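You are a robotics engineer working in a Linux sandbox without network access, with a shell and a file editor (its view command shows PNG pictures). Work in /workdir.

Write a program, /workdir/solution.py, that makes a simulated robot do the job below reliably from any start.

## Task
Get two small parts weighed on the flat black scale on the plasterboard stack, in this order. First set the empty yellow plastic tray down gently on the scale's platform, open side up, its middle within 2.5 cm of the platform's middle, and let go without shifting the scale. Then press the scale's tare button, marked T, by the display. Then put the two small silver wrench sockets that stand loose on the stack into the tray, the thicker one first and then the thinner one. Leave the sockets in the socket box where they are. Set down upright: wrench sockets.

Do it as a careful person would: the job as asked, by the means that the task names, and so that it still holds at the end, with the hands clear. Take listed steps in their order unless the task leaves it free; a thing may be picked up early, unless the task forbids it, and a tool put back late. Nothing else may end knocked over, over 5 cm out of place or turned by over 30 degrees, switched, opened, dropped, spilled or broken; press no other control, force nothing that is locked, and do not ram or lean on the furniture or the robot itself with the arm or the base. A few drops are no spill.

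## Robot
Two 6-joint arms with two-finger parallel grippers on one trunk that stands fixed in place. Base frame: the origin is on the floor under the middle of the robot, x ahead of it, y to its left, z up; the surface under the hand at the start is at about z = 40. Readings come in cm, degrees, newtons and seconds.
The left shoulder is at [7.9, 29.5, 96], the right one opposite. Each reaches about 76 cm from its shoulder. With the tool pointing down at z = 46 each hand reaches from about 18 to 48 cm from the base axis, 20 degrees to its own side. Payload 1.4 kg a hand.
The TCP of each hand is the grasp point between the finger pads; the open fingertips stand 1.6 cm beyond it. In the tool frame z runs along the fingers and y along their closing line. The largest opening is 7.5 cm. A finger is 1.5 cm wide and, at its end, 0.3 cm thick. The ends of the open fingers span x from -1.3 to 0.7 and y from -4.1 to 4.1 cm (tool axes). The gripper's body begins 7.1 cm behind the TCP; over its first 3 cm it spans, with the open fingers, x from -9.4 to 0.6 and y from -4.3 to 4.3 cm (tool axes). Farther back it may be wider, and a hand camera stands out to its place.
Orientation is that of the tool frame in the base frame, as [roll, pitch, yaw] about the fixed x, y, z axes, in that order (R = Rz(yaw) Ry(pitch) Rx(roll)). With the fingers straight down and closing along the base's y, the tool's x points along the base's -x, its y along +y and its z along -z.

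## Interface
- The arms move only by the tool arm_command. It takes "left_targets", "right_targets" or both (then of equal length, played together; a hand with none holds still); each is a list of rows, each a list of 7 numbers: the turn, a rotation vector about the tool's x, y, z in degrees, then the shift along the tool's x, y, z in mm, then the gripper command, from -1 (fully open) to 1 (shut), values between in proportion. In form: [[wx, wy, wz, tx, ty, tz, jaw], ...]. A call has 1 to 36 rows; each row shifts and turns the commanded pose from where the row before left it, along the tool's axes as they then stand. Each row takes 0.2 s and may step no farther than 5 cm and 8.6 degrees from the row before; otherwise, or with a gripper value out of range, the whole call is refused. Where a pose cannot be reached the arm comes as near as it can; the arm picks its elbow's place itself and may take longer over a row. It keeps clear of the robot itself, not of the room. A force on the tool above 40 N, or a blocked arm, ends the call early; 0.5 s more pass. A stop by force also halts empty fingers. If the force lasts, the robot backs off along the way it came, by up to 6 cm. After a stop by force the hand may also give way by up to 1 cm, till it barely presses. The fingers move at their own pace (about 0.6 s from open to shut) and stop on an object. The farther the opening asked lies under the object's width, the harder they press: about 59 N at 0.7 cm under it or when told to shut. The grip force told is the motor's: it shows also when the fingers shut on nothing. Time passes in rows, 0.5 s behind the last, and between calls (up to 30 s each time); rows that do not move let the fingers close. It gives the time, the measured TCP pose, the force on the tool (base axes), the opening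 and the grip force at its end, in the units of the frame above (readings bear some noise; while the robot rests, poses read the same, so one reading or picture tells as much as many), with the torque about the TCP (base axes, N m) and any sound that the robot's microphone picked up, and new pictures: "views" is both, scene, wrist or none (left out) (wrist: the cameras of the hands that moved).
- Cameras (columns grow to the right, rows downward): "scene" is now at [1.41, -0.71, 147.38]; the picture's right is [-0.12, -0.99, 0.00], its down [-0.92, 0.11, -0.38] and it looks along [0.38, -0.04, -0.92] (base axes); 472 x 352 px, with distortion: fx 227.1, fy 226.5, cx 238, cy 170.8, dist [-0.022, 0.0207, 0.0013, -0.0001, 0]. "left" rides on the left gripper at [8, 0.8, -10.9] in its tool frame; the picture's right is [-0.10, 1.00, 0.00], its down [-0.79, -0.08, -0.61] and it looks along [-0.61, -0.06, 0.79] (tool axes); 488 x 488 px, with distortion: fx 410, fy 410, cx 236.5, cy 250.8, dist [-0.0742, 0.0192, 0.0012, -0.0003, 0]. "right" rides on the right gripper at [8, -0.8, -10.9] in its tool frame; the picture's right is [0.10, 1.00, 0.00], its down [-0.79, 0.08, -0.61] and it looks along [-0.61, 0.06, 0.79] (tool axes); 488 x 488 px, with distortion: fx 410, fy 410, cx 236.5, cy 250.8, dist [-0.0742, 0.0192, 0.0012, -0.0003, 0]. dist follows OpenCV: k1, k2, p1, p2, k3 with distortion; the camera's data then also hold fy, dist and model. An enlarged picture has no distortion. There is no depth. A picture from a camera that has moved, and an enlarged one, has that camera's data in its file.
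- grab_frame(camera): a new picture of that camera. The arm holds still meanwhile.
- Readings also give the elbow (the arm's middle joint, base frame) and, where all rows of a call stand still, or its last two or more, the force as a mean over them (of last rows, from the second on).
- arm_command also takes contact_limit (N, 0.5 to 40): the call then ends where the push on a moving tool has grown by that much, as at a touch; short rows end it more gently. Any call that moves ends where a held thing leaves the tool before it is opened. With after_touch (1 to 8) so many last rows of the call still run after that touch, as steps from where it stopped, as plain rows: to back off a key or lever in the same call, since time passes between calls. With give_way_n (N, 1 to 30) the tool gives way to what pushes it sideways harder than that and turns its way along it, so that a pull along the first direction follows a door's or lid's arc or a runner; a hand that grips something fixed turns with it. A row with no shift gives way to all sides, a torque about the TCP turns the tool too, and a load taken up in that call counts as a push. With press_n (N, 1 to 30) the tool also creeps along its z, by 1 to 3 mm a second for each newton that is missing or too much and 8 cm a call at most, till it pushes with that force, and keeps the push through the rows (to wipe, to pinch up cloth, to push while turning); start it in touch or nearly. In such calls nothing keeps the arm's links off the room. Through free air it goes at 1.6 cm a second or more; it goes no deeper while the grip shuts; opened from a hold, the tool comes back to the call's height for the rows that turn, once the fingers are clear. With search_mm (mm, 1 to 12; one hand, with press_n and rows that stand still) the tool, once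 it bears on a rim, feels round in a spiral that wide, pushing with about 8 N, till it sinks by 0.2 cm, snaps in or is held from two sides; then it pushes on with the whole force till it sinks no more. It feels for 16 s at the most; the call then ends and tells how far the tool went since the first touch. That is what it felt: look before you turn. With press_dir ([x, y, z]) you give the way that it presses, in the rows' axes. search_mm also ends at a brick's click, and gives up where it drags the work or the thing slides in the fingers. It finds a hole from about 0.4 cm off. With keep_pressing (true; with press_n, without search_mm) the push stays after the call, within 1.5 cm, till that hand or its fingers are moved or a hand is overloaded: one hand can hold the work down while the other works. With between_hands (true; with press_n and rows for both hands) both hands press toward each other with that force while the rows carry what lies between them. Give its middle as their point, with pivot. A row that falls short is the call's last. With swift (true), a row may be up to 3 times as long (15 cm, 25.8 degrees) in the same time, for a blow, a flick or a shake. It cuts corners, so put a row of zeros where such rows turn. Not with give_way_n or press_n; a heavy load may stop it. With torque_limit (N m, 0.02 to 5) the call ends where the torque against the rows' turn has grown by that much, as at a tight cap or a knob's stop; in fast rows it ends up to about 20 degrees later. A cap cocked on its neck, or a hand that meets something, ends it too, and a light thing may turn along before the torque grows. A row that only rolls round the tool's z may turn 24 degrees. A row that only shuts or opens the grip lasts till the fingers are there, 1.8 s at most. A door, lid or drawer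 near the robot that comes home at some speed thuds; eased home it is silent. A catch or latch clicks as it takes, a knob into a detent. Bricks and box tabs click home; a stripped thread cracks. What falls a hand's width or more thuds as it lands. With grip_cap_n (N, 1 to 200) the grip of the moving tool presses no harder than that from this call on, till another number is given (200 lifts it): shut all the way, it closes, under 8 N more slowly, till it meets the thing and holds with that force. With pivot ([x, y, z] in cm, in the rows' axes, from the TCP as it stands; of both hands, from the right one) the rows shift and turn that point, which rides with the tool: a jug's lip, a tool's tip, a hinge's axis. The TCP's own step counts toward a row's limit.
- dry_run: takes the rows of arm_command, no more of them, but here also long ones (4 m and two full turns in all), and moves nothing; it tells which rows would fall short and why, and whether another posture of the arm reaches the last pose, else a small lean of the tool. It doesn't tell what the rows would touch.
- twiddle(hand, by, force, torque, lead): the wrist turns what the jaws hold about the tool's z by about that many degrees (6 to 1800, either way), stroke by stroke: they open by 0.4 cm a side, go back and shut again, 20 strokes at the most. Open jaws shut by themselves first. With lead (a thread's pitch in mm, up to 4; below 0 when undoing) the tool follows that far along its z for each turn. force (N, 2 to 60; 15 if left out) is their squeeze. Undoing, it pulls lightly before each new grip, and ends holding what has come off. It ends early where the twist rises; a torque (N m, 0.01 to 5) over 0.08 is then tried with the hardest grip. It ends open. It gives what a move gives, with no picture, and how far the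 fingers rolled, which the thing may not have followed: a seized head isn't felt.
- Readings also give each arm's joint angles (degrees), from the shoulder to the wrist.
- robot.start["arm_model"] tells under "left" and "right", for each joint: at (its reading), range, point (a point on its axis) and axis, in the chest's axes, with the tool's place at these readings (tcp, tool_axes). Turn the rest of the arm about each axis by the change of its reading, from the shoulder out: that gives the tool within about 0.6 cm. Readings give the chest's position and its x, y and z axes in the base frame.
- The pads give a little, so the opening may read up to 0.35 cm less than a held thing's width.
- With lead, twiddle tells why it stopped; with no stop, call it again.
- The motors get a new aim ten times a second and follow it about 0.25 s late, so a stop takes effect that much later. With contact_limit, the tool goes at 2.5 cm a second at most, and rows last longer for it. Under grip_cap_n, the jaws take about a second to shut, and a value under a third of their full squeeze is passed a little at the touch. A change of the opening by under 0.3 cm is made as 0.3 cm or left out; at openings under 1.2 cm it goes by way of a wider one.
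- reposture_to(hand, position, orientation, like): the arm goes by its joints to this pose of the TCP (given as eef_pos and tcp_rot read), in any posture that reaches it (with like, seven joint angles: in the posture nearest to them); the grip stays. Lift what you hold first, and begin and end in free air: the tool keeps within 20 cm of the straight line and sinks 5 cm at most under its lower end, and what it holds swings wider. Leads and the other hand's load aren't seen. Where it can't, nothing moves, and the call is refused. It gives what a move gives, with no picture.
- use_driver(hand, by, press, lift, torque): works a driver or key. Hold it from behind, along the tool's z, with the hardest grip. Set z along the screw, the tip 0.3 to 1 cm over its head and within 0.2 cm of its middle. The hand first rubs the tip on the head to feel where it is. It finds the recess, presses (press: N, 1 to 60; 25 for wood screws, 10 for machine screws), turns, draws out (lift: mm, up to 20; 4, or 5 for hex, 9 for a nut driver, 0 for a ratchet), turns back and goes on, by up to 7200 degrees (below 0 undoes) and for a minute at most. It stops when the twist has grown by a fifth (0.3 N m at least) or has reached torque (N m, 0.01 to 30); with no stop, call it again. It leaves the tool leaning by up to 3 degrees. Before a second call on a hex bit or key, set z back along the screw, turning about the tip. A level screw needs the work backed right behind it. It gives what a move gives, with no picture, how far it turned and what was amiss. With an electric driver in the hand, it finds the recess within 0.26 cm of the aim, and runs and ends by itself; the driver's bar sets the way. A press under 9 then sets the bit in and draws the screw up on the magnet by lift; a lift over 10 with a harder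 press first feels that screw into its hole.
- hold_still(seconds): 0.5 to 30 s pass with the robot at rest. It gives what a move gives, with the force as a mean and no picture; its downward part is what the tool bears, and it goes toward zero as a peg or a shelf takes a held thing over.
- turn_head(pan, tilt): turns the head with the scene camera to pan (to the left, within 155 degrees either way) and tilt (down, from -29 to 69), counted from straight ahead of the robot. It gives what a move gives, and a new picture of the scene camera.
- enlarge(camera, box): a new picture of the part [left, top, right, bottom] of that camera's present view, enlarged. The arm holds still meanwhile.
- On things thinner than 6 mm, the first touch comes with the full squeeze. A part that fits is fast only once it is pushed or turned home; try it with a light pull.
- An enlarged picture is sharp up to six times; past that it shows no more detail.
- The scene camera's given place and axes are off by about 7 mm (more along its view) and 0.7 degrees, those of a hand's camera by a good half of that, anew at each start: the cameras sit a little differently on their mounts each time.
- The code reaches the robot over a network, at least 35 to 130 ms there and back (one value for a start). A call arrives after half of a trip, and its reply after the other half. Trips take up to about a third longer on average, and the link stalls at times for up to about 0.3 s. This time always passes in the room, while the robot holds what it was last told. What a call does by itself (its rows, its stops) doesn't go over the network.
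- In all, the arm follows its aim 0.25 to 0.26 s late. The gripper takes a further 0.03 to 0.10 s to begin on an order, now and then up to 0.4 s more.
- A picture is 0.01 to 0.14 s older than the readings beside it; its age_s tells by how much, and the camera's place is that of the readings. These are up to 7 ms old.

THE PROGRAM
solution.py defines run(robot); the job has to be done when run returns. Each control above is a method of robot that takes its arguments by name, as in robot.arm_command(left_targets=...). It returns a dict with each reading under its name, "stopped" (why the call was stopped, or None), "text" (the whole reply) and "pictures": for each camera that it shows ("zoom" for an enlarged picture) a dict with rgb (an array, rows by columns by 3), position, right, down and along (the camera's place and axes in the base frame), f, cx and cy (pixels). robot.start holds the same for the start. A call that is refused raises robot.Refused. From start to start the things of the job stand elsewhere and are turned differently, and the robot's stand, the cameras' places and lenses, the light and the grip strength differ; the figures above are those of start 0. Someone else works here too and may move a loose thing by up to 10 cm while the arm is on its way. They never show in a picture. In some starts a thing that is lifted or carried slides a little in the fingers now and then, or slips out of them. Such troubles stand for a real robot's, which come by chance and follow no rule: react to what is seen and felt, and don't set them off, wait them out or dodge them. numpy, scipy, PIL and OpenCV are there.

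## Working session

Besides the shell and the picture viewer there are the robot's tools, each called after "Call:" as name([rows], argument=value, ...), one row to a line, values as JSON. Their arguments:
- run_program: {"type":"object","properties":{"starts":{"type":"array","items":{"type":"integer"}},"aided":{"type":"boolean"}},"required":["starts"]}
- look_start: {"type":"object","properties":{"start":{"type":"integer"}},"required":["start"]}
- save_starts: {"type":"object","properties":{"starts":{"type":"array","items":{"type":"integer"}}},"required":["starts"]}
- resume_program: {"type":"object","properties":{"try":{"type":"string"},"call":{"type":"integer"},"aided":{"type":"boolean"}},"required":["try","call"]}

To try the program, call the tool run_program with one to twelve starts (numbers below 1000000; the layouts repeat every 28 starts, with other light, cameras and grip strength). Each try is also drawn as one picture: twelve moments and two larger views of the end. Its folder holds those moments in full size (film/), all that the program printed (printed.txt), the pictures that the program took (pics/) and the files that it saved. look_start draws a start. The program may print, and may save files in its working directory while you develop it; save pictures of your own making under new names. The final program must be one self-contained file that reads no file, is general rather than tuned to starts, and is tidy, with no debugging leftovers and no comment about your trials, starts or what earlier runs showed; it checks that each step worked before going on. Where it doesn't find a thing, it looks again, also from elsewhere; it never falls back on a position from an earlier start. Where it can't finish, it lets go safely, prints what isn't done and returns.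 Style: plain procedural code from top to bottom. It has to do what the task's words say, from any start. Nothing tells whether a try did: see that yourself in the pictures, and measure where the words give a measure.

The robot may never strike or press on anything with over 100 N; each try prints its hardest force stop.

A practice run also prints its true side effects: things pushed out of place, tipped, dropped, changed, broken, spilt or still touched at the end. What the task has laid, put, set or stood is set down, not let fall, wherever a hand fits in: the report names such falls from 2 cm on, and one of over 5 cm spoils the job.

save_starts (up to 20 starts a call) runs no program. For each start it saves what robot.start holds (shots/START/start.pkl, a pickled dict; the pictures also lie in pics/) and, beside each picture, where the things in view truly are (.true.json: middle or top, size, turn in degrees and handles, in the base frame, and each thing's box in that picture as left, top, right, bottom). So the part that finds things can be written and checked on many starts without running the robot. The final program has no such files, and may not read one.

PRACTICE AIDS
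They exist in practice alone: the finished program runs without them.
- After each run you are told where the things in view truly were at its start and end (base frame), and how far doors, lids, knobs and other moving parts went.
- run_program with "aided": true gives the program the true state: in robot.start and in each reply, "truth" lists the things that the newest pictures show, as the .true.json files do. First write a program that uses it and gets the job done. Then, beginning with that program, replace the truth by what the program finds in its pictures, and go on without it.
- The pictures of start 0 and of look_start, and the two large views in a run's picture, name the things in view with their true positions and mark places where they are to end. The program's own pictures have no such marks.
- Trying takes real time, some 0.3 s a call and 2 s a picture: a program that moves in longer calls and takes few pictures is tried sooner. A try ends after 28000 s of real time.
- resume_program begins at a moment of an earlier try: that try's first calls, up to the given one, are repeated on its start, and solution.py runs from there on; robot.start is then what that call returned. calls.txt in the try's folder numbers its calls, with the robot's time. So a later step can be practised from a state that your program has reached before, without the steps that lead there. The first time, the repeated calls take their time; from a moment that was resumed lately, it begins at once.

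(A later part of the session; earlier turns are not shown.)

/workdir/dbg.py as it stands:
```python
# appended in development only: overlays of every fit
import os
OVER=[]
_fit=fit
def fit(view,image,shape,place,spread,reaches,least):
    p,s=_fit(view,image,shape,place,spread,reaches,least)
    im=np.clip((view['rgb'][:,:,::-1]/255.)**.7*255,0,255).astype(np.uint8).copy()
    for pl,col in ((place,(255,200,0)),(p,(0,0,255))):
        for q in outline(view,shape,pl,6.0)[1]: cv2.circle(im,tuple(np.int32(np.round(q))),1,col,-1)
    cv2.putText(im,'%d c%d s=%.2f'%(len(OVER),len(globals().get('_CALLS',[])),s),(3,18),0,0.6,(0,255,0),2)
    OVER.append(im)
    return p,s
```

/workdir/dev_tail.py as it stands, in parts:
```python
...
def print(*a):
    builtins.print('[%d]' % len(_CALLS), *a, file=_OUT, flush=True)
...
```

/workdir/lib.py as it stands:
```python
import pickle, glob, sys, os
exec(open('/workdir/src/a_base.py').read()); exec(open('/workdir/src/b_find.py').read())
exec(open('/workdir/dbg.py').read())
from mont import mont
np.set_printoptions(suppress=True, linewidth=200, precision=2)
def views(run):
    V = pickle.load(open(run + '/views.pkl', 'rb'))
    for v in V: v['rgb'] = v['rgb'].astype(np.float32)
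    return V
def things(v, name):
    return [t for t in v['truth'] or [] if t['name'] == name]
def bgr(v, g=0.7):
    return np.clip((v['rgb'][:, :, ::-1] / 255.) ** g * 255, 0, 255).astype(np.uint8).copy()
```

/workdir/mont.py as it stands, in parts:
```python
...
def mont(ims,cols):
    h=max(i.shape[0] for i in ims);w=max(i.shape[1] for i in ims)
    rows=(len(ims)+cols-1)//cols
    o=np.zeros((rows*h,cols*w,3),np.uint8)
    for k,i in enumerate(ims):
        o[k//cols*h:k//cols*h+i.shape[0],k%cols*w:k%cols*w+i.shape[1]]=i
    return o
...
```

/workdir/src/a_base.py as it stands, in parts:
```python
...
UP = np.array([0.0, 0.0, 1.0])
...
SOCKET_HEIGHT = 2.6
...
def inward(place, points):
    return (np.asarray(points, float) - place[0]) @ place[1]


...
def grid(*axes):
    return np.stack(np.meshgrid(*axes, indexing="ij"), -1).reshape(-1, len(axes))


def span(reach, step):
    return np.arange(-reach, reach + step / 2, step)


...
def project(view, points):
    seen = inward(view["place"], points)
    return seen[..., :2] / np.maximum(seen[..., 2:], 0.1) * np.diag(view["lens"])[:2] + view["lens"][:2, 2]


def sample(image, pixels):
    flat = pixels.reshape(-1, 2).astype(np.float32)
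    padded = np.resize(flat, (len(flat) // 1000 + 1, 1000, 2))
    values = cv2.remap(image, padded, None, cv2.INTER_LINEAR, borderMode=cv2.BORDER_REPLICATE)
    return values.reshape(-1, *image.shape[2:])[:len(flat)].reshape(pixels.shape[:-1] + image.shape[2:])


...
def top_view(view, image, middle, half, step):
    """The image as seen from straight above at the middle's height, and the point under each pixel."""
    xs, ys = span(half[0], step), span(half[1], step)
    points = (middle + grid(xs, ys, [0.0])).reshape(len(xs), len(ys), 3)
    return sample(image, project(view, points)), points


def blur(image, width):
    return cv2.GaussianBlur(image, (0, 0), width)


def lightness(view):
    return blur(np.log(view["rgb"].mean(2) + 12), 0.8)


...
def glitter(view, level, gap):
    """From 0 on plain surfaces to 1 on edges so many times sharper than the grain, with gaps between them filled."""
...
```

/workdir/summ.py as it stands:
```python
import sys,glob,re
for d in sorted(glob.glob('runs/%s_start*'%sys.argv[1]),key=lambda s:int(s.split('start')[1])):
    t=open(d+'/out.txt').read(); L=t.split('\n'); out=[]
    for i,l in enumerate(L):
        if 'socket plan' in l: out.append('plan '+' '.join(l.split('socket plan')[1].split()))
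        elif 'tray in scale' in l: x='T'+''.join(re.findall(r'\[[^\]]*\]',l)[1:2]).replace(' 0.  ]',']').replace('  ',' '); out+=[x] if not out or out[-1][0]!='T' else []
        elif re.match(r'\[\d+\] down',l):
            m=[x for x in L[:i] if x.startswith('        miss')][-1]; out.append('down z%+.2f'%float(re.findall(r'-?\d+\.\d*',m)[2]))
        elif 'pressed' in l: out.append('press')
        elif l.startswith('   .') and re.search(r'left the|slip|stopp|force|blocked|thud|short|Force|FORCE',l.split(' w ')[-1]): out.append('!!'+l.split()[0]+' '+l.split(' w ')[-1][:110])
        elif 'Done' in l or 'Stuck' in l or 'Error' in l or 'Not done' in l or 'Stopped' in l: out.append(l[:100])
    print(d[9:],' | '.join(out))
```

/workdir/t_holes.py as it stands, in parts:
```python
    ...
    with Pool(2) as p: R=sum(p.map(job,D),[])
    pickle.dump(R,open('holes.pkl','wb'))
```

```bash
cd /workdir && python summ.py 029 | cut -c1-900; grep -v "miss" runs/029_start80/out.txt | cut -c1-200 | head -50
```

```text
start15 T[ 5.73 -29.22 -1.8 ] | down z+0.30 | T[-0.09 -1.35 ] | press | T[-0.08 -1.35 ] | plan 1.9 0.4 left 36 -30 [-3.5 5.5 0.4] 0 | down z+0.24 | T[-0.04 -1.39 ] | plan 2.5 0.15 left 41 0 [-2.5 -0. 0.4] -30 | down z-0.18 | T[-0.13 -1.45 ] | [110] Done: the tray stands on the tared scale with both sockets in it.
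start80 T[ -6.19 -26.61 -1.8 ] | [73] Stopped: the tray would not come to rest on the platform. Not done: setting the tray on the sca
start130 T[ -0.68 -23.1  -1.8 ] | down z+0.26 | T[-0.56 -1.3 ] | press | T[-0.56 -1.29 ] | plan 2.5 0.4 left 36 0 [-3. 5.5 0.4] -15 | down z+0.18 | T[-0.73 -1.46 ] | plan 0.8 0.15 left 41 0 [-3. 0.5 0.4] -15 | down z+0.15 | T[-0.83 -1.51 ] | [119] Done: the tray stands on the tared scale with both sockets in it.
start150 T[ 3.64 -30.  -1.8 ] | down z+0.04 | T[-0.9 -1.22 ] | press | T[-0.9 -1.22 ] | plan 1.9 0.4 left 30 -15 [-3. 5.5 0.4] -15 | down z-0.02 | T[-0.95 -1.21 ] | plan 1.4 0.15 left 41 0 [-3. 1. 0.4] -15 | down z+0.20 | T[-1.11 -1.29 ] | [108] Done: the tray stands on the tared scale with both sockets in it.
start155 T[ 5.71 -29.  -1.8 ] | down z+0.08 | T[-0.45 -1.13 ] | press | T[-0.45 -1.13 ] | plan 1.9 0.4 left 30 -30 [-3.5 5.5 0.4] 0 | down z+0.20 | T[-0.44 -1.16 ] | plan 3.2 0.15 left 41 0 [1. 5. 0.4] -30 | down z+0.05 | T[-0.4 -1.02 ] | [126] Done: the tray stands on the tared scale with both sockets in it.
start158 T[ -0.8 -23.03 -1.8 ] | down z+0.26 | T[-0.38 -1.35 ] | press | T[-0.39 -1.36 ] | plan 1.9 0.4 left 36 0 [-3. 5.5 0.4] -15 | T[-0.38 -1.35 ] | plan 0.8 0.15 left 41 0 [-2.5 5.5 0.4] -30 | down z+0.03 | T[-0.48 -1.32 ] | plan 0.8 0.15 left 41 0 [-3. 1.5 0.4] -15 | down z+0.09 | T[-0.56 -1.33 ] | [139] Done: the tray stands on the tared scale with both sockets in it.
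start164 T[ -6.21 -26.56 -1.8 ] | down z+0.27 | T[-0.3 -1.26 ] | press | T[-0.3 -1.26 ] | plan 1.9 0.4 left 36 0 [-3.5 5.5 0.4] 0 | T[-0.31 -1.26 ] | plan 3.2 0.15 left 36 0 [-4. 6. 0.4] 0 | T[-0.3 -1.26 ] | plan 3.2 0.15 left 41 0 [-3.5 6. 0.4] 0 | T[-0.3 -1.26 ] | plan 3.2 0.15 left 41 0 [-3.5 6. 0.4] 0 | T[-0.3 -1.26 ] | plan 3.2 0.15 left 36 0 [-4. 6. 0.4] 0 | T[-0.29 -1.26 ] | plan 3.2 0.15 left 41 0 [-3.5 6. 0.4] 0 | T[-0.3 -1.26 ] | plan 3.2 0.15 left 41 0 [-3.5 6. 0.4] 0 | T[-0.3 -1.26 ] | plan 3.2 0.15 left 36 0 [-4. 6. 0.4] 0 | T[-0.3 -1.26 ] | plan 3.2 0.15 left 36 0 [-4. 6. 0.4] 0 | T[-0.3 -1.26 ] | plan 3.2 0.15 left 41 0 [-3.5 6. 0.4] 0 | [229] Stopped: the sockets would not stay in the tray. Not done: putting both sockets into the tray.
start166 T[ -2.81 -33.41 -1.8 ] | down z+0.49 | T[ 0.33 -0.78 ] | press | T[ 0.32 -0.77 ] | plan 1.9 0.4 left 30 0 [-3.5 5.5 0.4] 0 | down z+0.05 | T[ 0.33 -0.81 ] | plan 3.2 0.4 left 24 0 [-4. 1. 0.4] 0 | down z-0.02 | T[ 0.26 -0.8 ] | [116] Done: the tray stands on the tared scale with both sockets in it.
   .1 2.0 l 7  [23.71, 21.99, 61.99] F [0.5, 1.1, 2.1] w 7.49 0.2  
   .3 5.0 l 11  [29.72, 44.99, 71.68] F [-3.0, -2.8, 2.1] w 7.49 0.0  
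   .4 8.2 r 13  [23.88, -21.78, 61.83] F [-0.1, -1.3, 3.7] w 7.49 0.0  
   .6 11.3 r 11  [29.76, -45.23, 72.07] F [-3.4, 3.0, 2.2] w 7.49 0.0  
[13] tray in scale [ -6.19 -26.61  -1.8 ] -0.0 ['TRUE', ([48.7, -23.6, 42.2], -178.0, [40.0, 44.5])]
[13] spare 4.0 right 0 4.0 41
   .14 18.3 r 22  [42.12, -34.39, 56.77] F [-0.6, 0.1, 2.9] w 7.49 0.0  
   .15 20.7 r 9  [38.61, -34.46, 50.77] F [-0.5, 1.2, 3.4] w 7.49 0.0  
[16] tray support [0.13 0.17 0.37 1.  ]
[16] on tray ('err', [-5.81, -1.01, 2.81], [-0.7, -1.5, -1.2])
   .17 23.6 r 11  [38.63, -34.44, 56.31] F [-0.6, 0.1, -3.3] w 7.49 0.1  
   .18 28.4 r 21  [30.18, -45.05, 71.94] F [0.5, 0.6, -2.6] w 7.49 0.1  
[21] tray in scale [ -6.2  -26.61  -1.8 ] -0.0 ['TRUE', ([48.7, -23.6, 42.2], -178.0, [40.0, 44.5])]
[21] spare 4.0 right 0 4.0 41
   .22 33.9 r 22  [42.38, -34.71, 57.02] F [0.5, -1.2, 2.7] w 7.49 0.0  
   .23 36.3 r 9  [38.91, -34.52, 51.0] F [0.5, 0.3, 2.8] w 7.49 0.0  
[24] tray support [0.17 0.2  0.39 1.  ]
[24] on tray ('err', [-5.71, -0.98, 2.75], [-0.6, -1.4, -1.1])
   .25 39.2 r 11  [39.03, -34.57, 56.64] F [-0.2, -0.3, -3.6] w 7.49 0.1  
   .26 44.0 r 21  [29.94, -45.1, 72.01] F [-0.1, 0.5, -1.5] w 7.49 0.0  
[29] tray in scale [ -6.19 -26.61  -1.8 ] -0.0 ['TRUE', ([48.7, -23.6, 42.2], -178.0, [40.0, 44.5])]
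[29] spare 4.0 right 0 4.0 41
   .30 49.5 r 22  [42.0, -34.76, 56.81] F [-0.3, -0.5, 3.8] w 7.49 0.0  
   .31 51.9 r 9  [38.7, -34.59, 50.9] F [1.0, 1.8, 3.3] w 7.49 0.1  
[32] tray support [0.19 0.22 0.37 1.  ]
[32] on tray ('err', [-5.84, -0.98, 2.9], [-0.7, -1.5, -1.2])
   .33 54.9 r 11  [38.72, -34.62, 56.32] F [-0.6, 0.6, -4.3] w 7.49 0.1  
   .34 59.6 r 21  [30.04, -45.08, 72.12] F [0.6, -0.1, -2.3] w 7.49 0.1  
[37] tray in scale [ -6.2  -26.61  -1.8 ] -0.0 ['TRUE', ([48.7, -23.6, 42.2], -178.0, [40.0, 44.5])]
[37] spare 4.0 right 0 4.0 41
   .38 65.2 r 22  [42.32, -34.6, 57.05] F [1.1, -0.5, 3.0] w 7.49 0.0  
   .39 67.5 r 9  [38.56, -34.62, 50.98] F [-0.4, 0.0, 3.9] w 7.49 0.2  
[40] tray support [0.16 0.2  0.38 1.  ]
[40] on tray ('err', [-5.75, -1.02, 2.76], [-0.7, -1.5, -1.2])
   .41 70.5 r 11  [38.48, -34.6, 56.5] F [-0.4, 0.9, -3.8] w 7.49 0.0  
   .42 75.3 r 21  [29.96, -45.01, 71.97] F [0.4, 1.0, -1.5] w 7.49 0.0  
[45] tray in scale [ -6.2  -26.61  -1.8 ] -0.0 ['TRUE', ([48.7, -23.6, 42.2], -178.0, [40.0, 44.5])]
[45] spare 4.0 right 0 4.0 41
   .46 80.8 r 22  [42.13, -34.69, 56.89] F [0.3, -1.1, 2.8] w 7.49 0.0  
   .47 83.2 r 9  [38.54, -34.7, 50.97] F [1.1, 0.7, 3.9] w 7.49 0.0  
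[48] tray support [0.2  0.22 0.38 1.  ]
[48] on tray ('err', [-5.71, -1.04, 2.74], [-0.7, -1.7, -1.2])
   .49 86.1 r 11  [38.68, -34.8, 56.49] F [0.2, 1.4, -4.3] w 7.49 0.1  
   .50 90.9 r 21  [30.25, -45.02, 72.15] F [-0.9, 0.8, -2.5] w 7.49 0.1  
[53] tray in scale [ -6.19 -26.61  -1.8 ] -0.0 ['TRUE', ([48.7, -23.6, 42.2], -178.0, [40.0, 44.5])]
[53] spare 4.0 right 0 4.0 41
   .54 96.5 r 22  [42.26, -34.73, 56.81] F [-0.6, -0.8, 2.5] w 7.49 0.1  
   .55 98.9 r 9  [38.76, -34.72, 50.94] F [1.4, 0.9, 1.7] w 7.49 0.1  
[56] tray support [0.19 0.23 0.39 1.  ]
[56] on tray ('err', [-5.67, -1.03, 2.64], [-0.9, -1.5, -1.3])
```

```bash
cd /workdir && awk '/socket plan/{f=1} f' runs/029_start164/out.txt | grep -v "miss" | cut -c1-200 | head -70
```

```text
[55] socket plan 1.9 0.4 left 36 0 [-3.5  5.5  0.4] 0
   .56 86.7 l 12  [38.06, 28.96, 56.25] F [-0.3, 0.5, 2.7] w 3.8 0.1  
   .57 88.3 l 5  [35.35, 28.89, 54.01] F [1.1, 1.5, 2.0] w 3.8 0.0  
[58] socket support 0.85 0.77 [-1.3  3.9 -0. ]
[58] socket [ 1.28 -0.68 -1.83] ('err', [-0.32, 1.14, -2.62], [0.5, -1.7, -0.7]) off [-5.41  0.65 14.36]
   .59 91.8 l 14  [41.68, 28.28, 46.0] F [0.4, 0.5, 2.8] w 3.8 0.0  
[60] socket support 0.84 0.7 [-1.   3.2 -0. ]
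[60] socket [-0.43  0.39  0.28] ('err', [-0.52, 0.75, -2.14], [0.5, -1.7, -0.7]) off [ 0.53 -0.35  5.8 ]
   .61 93.3 l 4  [40.94, 28.67, 43.05] F [-1.8, -0.8, 3.5] w 3.8 0.0  
[62] socket support 0.73 0.74 [-0.8  2.8 -0. ]
[62] socket [0.09 0.17 0.37] ('err', [-0.24, 0.57, -1.89], [0.5, -1.7, -0.7]) off [-0.29 -0.14  2.49]
   .63 94.5 l 2  [41.34, 28.81, 43.09] F [-0.1, -1.6, -5.0] w 3.8 0.1  
[64] socket support 0.8 0.73 [-0.7  2.7 -0. ]
[64] socket [ 0.11 -0.03  0.03] ('err', [-0.13, 0.6, -1.92], [0.5, -1.7, -0.7]) off [0.01 0.03 2.5 ]
   .65 96.6 l 7  [41.41, 28.66, 40.84] F [-3.0, -0.6, 8.4] w 3.8 0.0  
[66] socket support 0.44 0.45 [ -0.1 -10.   -0.1]
[66] at socket [-1.21 -0.02  0.53] [ 0.07 -0.1   0.23]
   .67 97.9 l 2 {'grip_cap_n': 200} [41.5, 28.34, 40.81] F [-2.7, -0.1, 7.2] w 1.96 52.8  
   .68 98.9 l 2  [41.5, 28.64, 40.83] F [-2.0, -0.1, 5.9] w 2.38 0.1  
   .69 100.0 l 2  [41.47, 28.85, 40.83] F [-2.7, 0.0, 10.0] w 3.06 0.0  
   .70 103.0 l 12  [41.24, 28.89, 46.16] F [-0.3, 0.3, -2.6] w 3.08 0.2  
   .71 105.5 l 10  [38.3, 28.96, 56.95] F [-0.5, 0.5, -3.9] w 3.08 0.1  
   .72 109.7 l 18  [30.05, 44.78, 72.03] F [0.5, -1.0, -1.8] w 3.08 0.0  
[73] tray in scale [-0.31 -1.26  0.  ] 0.4 ['TRUE', ([53.9, 1.9, 44.0], -178.0, [41.8, 46.3])]
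[74] hole [52.2 13.8 42.2] 1.24 0.72
[74] hole [53.9 13.7 42.2] 1.36 0.68
[75] hole [40.9 29.3 40. ] 1.66 0.77
[75] hole [53.3 14.1 40. ] 1.25 0.72
[75] hole [53.7 22.1 40. ] 1.73 0.77
[75] hole [55.1 14.  40. ] 1.39 0.68
[75] socket plan 3.2 0.15 left 36 0 [-4.   6.   0.4] 0
   .76 114.3 l 12  [39.09, 29.39, 57.04] F [0.7, -0.7, -0.3] w 3.76 0.0  
   .77 115.9 l 5  [36.34, 29.34, 54.75] F [-0.2, 0.5, 1.3] w 3.76 0.1  
[78] socket support 0.85 0.81 [-0.5  5.4 -0. ]
[78] socket [-0.06 -1.05 -2.88] ('err', [-0.94, 1.05, -2.73], [0.0, 0.0, 0.0]) off [-3.95  1.12 15.37]
   .79 119.7 l 15  [41.62, 28.27, 45.64] F [-0.3, 1.0, 2.1] w 3.76 0.1  
[80] socket support 0.82 0.72 [-0.   4.7 -0.1]
[80] socket [-0.28  0.36  0.78] ('err', [-0.69, 0.69, -1.93], [0.0, 0.0, -0.0]) off [ 0.67 -0.31  5.34]
   .81 121.0 l 3  [41.22, 28.61, 43.25] F [0.2, -0.5, 3.0] w 3.76 0.1  
[82] socket support 0.69 0.74 [ 0.2  4.5 -0. ]
[82] socket [0.18 0.04 0.25] ('err', [-0.4, 0.64, -1.83], [0.0, -0.0, -0.0]) off [ 0.11 -0.02  2.7 ]
   .83 123.4 l 8  [41.54, 28.63, 40.77] F [-3.2, 0.9, 8.9] w 3.76 0.1  
[84] socket support 0.54 0.16 [-3.1 10.5 -0.2]
[84] at socket None [0.41 0.01 0.21]
   .85 124.7 l 2 {'grip_cap_n': 200} [41.76, 28.56, 40.79] F [-0.4, -0.7, 5.5] w 1.94 52.8  
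   .86 125.6 l 2  [41.75, 28.43, 40.78] F [-1.0, -0.8, 5.4] w 2.34 0.1  
   .87 126.8 l 2  [41.76, 28.16, 40.79] F [-1.4, -1.5, 7.1] w 3.02 0.0  
   .88 129.9 l 13  [41.51, 28.27, 46.03] F [0.0, -0.5, -3.1] w 3.04 0.1  
   .89 132.5 l 10  [38.36, 28.3, 57.12] F [-0.2, 0.0, -2.9] w 3.04 0.1  
   .90 136.9 l 19  [29.93, 44.95, 72.13] F [-0.6, -1.5, -1.7] w 3.04 0.1  
[91] tray in scale [-0.3  -1.26  0.  ] 0.4 ['TRUE', ([53.9, 1.9, 44.0], -178.0, [41.8, 46.3])]
[92] hole [52.2 13.8 42.2] 1.24 0.72
[92] hole [53.9 13.7 42.2] 1.35 0.68
[93] hole [41. 29. 40.] 1.59 0.77
[93] hole [53.3 14.1 40. ] 1.24 0.71
[93] hole [53.7 22.2 40. ] 1.74 0.77
[93] socket plan 3.2 0.15 left 41 0 [-3.5  6.   0.4] 0
   .94 141.4 l 12  [39.15, 29.16, 57.06] F [-0.2, -0.2, 3.4] w 3.83 0.0  
   .95 142.9 l 4  [36.61, 28.93, 54.77] F [0.1, 1.6, 1.2] w 3.83 0.2  
[96] socket support 0.85 0.88 [-1.2  5.6 -0. ]
[96] socket [ 0.08 -1.02 -2.99] ('err', [-0.85, 1.02, -2.87], [0.0, 0.0, 0.0]) off [-3.89  0.91 15.54]
   .97 147.4 l 19  [41.83, 28.12, 45.5] F [-0.3, 0.9, 2.2] w 3.83 0.0  
[98] socket support 0.84 0.73 [ 0.2  4.5 -0.1]
[98] socket [-0.43  0.39  0.82] ('err', [-0.63, 0.63, -1.97], [-0.0, 0.0, 0.0]) off [ 0.59 -0.29  5.18]
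   .99 148.7 l 3  [41.1, 28.36, 43.24] F [0.1, -0.9, 2.9] w 3.83 0.0  
[100] socket support 0.21 0.33 [-0.6 -3.6  0.2]
   .101 149.8 l 2  [41.26, 28.36, 43.28] F [-0.6, -1.1, 2.2] w 4.25 0.1  
   .102 150.8 l 2  [41.26, 28.36, 43.28] F [0.4, 0.2, 1.4] w 4.93 0.0  
   .103 153.8 l 12  [41.42, 28.34, 48.9] F [-0.2, -0.3, -2.7] w 4.93 0.1  
   .104 155.9 l 8  [38.07, 28.39, 57.01] F [-0.2, 0.0, -5.2] w 4.93 0.1  
```

```bash
cd /workdir && ls runs/029_start80/over_0[0-2]*.jpg | head -30 | tr '\n' ' '; python - <<'E'
from lib import *
fs=sorted(glob.glob('runs/029_start80/over_*.jpg'))
ims=[cv2.imread(f) for f in fs[:16]]
ims=[cv2.resize(i,None,fx=.75,fy=.75) for i in ims if i.shape[0]==488][:4]
cv2.imwrite('v/a.png',mont(ims,4))
R=pickle.load(open('holes.pkl','rb'))
out=[]
for run in ('019_start52','018_start26','023_start46','023_start55','028_start112','028_start130'):
    S=[r for r in R if run in r[0] and not r[2] and r[4][3]>0.7 and r[4][2]>1.4]; c=min(r[1] for r in S)
    v=[v for v in views('runs/'+run) if v['call']==c][0]
    for r in S:
        if r[1]==c:
            top,_=top_view(v,bgr(v),np.r_[r[4][:2],42.6],(2.4,2.4),0.025); top=top[::-1,::-1].copy()
            cv2.putText(top,'%s %.2f'%(run[9:],r[4][2]),(3,14),0,.5,(0,255,0),1); out.append(top)
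cv2.imwrite('v/b.png',mont(out,6))
E
```

```text
runs/029_start80/over_000.jpg runs/029_start80/over_001.jpg runs/029_start80/over_002.jpg runs/029_start80/over_003.jpg runs/029_start80/over_004.jpg runs/029_start80/over_005.jpg runs/029_start80/over_006.jpg runs/029_start80/over_007.jpg runs/029_start80/over_008.jpg runs/029_start80/over_009.jpg runs/029_start80/over_010.jpg runs/029_start80/over_011.jpg runs/029_start80/over_012.jpg runs/029_start80/over_013.jpg runs/029_start80/over_014.jpg runs/029_start80/over_015.jpg runs/029_start80/over_016.jpg runs/029_start80/over_017.jpg runs/029_start80/over_018.jpg runs/029_start80/over_019.jpg runs/029_start80/over_020.jpg runs/029_start80/over_021.jpg runs/029_start80/over_022.jpg runs/029_start80/over_023.jpg runs/029_start80/over_024.jpg runs/029_start80/over_025.jpg runs/029_start80/over_026.jpg runs/029_start80/over_027.jpg runs/029_start80/over_028.jpg runs/029_start80/over_029.jpg 
```

View /workdir/v/a.png

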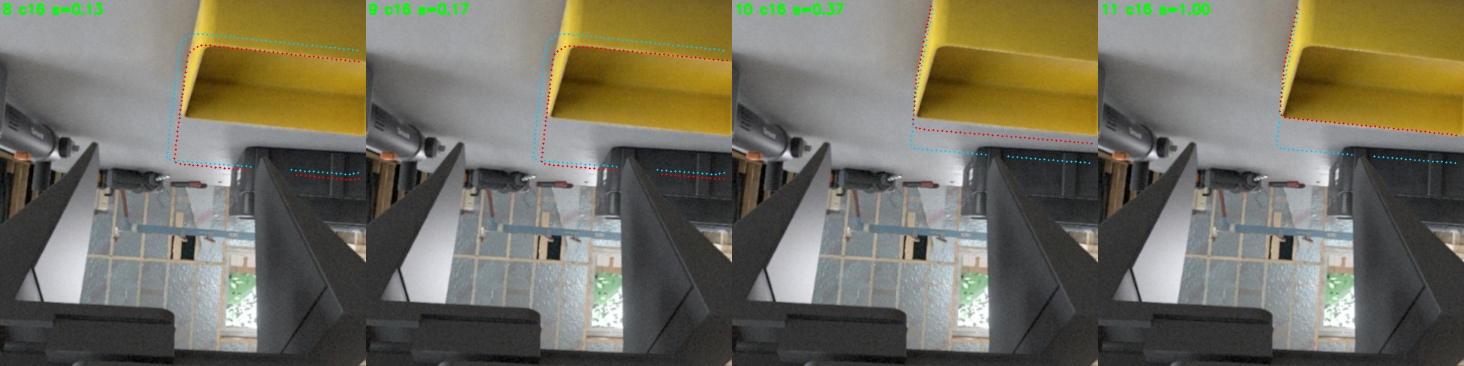

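View /workdir/v/b.png

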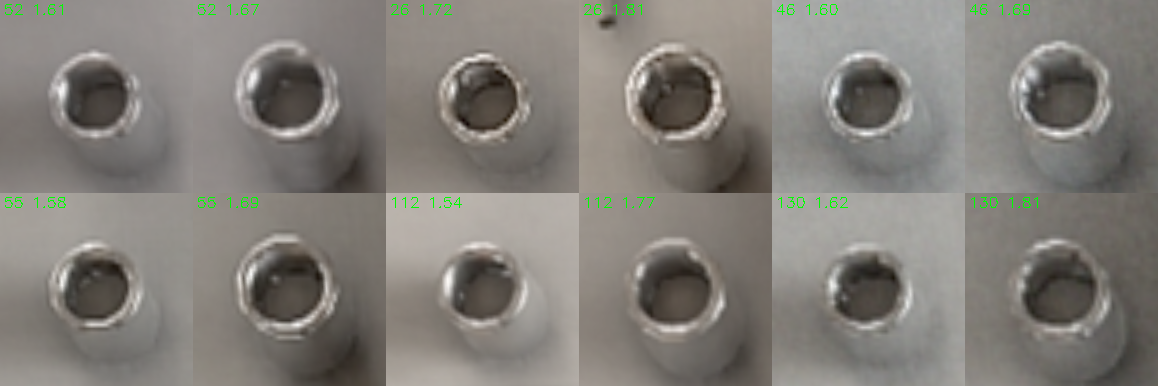

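```bash
cd /workdir && cat > t_rim.py <<'E'
from lib import *
R=pickle.load(open('holes.pkl','rb'))
if not os.path.exists('rims.pkl'):
    data=[]
    for run in sorted({r[0] for r in R}):
        S=[r for r in R if r[0]==run and not r[2] and r[4][3]>0.7 and r[4][2]>1.42 and r[4][1]>14 and r[4][5]<0.19]
        if not S: continue
        c=min(r[1] for r in S); S=[r for r in S if r[1]==c]
        if len(S)!=2: continue
        v=[v for v in views(run) if v['call']==c][0]
        S.sort(key=lambda r:-r[4][0])   # the thick one stands farther off in every layout
        data.append((run,{k:v[k] for k in ('rgb','lens','place')},[np.r_[r[4][:2],40] for r in S],[r[4][2] for r in S]))
    pickle.dump(data,open('rims.pkl','wb'))
data=pickle.load(open('rims.pkl','rb'))
def rim(view,foot,mode):
    light=lightness(view); pixel=inward(view['place'],foot)[2]/view['lens'][0,0]
    if mode=='ridge': image=np.tanh((light-blur(light,0.25/pixel))/0.15)
    if mode=='ridge2': image=np.tanh((light-blur(light,0.4/pixel))/0.2)
    if mode=='glit': image=glitter(view,5,3)
    widths=np.arange(1.5,2.9,0.03); shifts=grid(span(0.3,0.05),span(0.3,0.05),[0])
    a=np.radians(np.arange(0,360,10)); ring=np.c_[np.cos(a),np.sin(a),0*a]/2
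    def at(w): return sample(image,project(view,foot+SOCKET_HEIGHT*UP+shifts[:,None,None]+w[:,None,None]*ring)).mean(2)
    s=at(widths) if mode!='glit' else at(widths-0.25)-at(widths+0.25)
    p=s.max(0); return np.average(widths,weights=np.maximum(p-0.8*p.max(),0))
for mode in ('bore','ridge','ridge2','glit'):
    W=np.array([d[3] if mode=='bore' else [rim(d[1],f,mode) for f in d[2]] for d in data]); D=W[:,0]-W[:,1]
    print(mode,len(W),W.mean(0),W.std(0),'diff %.3f +- %.3f min %.3f'%(D.mean(),D.std(),D.min()),np.sort(D)[:5],W[:,0].min(),W[:,1].max())
E
python t_rim.py; python - <<'E'
import glob,re,numpy as np
np.set_printoptions(suppress=True,linewidth=200,precision=1)
E=[]
for d in sorted(glob.glob('/workdir/runs/0*_start*/out.txt')):
    if int(d[14:17])<16: continue
    L=open(d).read().split('\n')
    for key in ('spare','button plan'):
        i=next((k for k,l in enumerate(L) if re.match(r'\[\d+\] '+key,l)),None)
        if i is None: continue
        j=next((k for k in range(i,len(L)) if 'on tray' in L[k]),None)
        if j:
            v=[float(x) for x in re.findall(r'-?\d+\.\d*',L[j].split('err')[1])]; E.append((key[0],d[14:-8],np.linalg.norm(v[:3]),np.linalg.norm(v[3:]),v))
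for k in 'sb':
    S=sorted([e for e in E if e[0]==k],key=lambda e:-e[2]); print(k,len(S),np.array([e[2] for e in S])[:30]); print('   rot',np.sort([e[3] for e in S])[::-1][:15])
E
```

```text
bore 47 [1.76 1.58] [0.04 0.05] diff 0.180 +- 0.042 min 0.061 [0.06 0.09 0.1  0.11 0.13] 1.6679840423471561 1.7153132534722018
ridge 47 [2.21 2.  ] [0.03 0.02] diff 0.214 +- 0.032 min 0.134 [0.13 0.15 0.16 0.17 0.17] 2.1542331139521234 2.061384624303912
ridge2 47 [2.24 2.05] [0.04 0.04] diff 0.195 +- 0.049 min 0.107 [0.11 0.12 0.12 0.13 0.13] 2.18874263988204 2.157063633671485
glit 47 [2.78 2.49] [0.04 0.08] diff 0.290 +- 0.061 min 0.169 [0.17 0.2  0.2  0.21 0.21] 2.655343943796448 2.617914328501524
s 66 [6.5 4.6 4.3 3.7 2.9 2.8 2.8 2.8 2.7 2.7 2.5 2.5 2.5 2.5 2.5 2.4 2.4 2.4 2.4 2.4 2.2 2.1 2.1 2.  2.  2.  1.9 1.9 1.8 1.8]
   rot [6.5 6.1 6.  5.9 5.8 5.7 5.7 5.6 5.3 4.7 4.6 4.3 4.1 3.9 3.7]
b 62 [3.6 3.3 2.7 2.6 2.5 2.5 2.5 2.5 2.4 2.3 2.2 2.2 2.2 2.1 2.1 1.9 1.9 1.8 1.8 1.8 1.8 1.7 1.7 1.7 1.7 1.7 1.7 1.7 1.6 1.6]
   rot [8.  5.5 4.8 4.7 4.6 4.5 4.4 4.3 4.3 4.3 4.2 4.1 4.1 4.1 4. ]
```

```bash
cd /workdir && ls && ls src && wc -l src/*.py && cat build.sh final.sh
```

```text
__pycache__
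an1.py
an2.py
an3.py
an4.py
an5.py
an6.py
an7.py
an8.py
brief.sh
build.sh
dbg.py
dev_last.py
dev_tail.py
final.sh
geo.py
holes.pkl
kin.py
lib.py
lib0.py
mm.py
mont.py
pics
pts.pkl
rims.pkl
runs
shots
show.sh
sock_data.py
solution.py
src
src_028
start0
summ.py
t_cal.py
t_dither.py
t_err.py
t_find.py
t_head.py
t_head2.py
t_held.py
t_holes.py
t_holes2.py
t_lag.py
t_miss.py
t_mount.py
t_moved.py
t_panel.py
t_plan.py
t_reach.py
t_reach2.py
t_rim.py
t_rough.py
t_rows.py
t_show.py
t_sing.py
t_slack.py
t_slide.py
t_sock.py
t_spare.py
t_tilt.py
t_track.py
t_tray.py
t_truth.py
t_warm.py
tab.py
tab.txt
tips.pkl
v
a_base.py
b_find.py
c_tray.py
d_sockets.py
x_body.py
x_collect.py
x_lag.py
x_swap.py
x_tray.py
  479 src/a_base.py
  196 src/b_find.py
  249 src/c_tray.py
  160 src/d_sockets.py
   21 src/x_body.py
   29 src/x_collect.py
   14 src/x_lag.py
    5 src/x_swap.py
   30 src/x_tray.py
 1183 total
#!/bin/bash
cd /workdir
cat "$@" dbg.py dev_tail.py > solution.py
python -m py_compile solution.py
#!/bin/bash
cd /workdir
cat src/a_base.py src/b_find.py src/c_tray.py src/d_sockets.py | grep -v "# DEV$" > solution.py
python -m py_compile solution.py && python -m pyflakes solution.py 2>/dev/null; wc -l solution.py
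```

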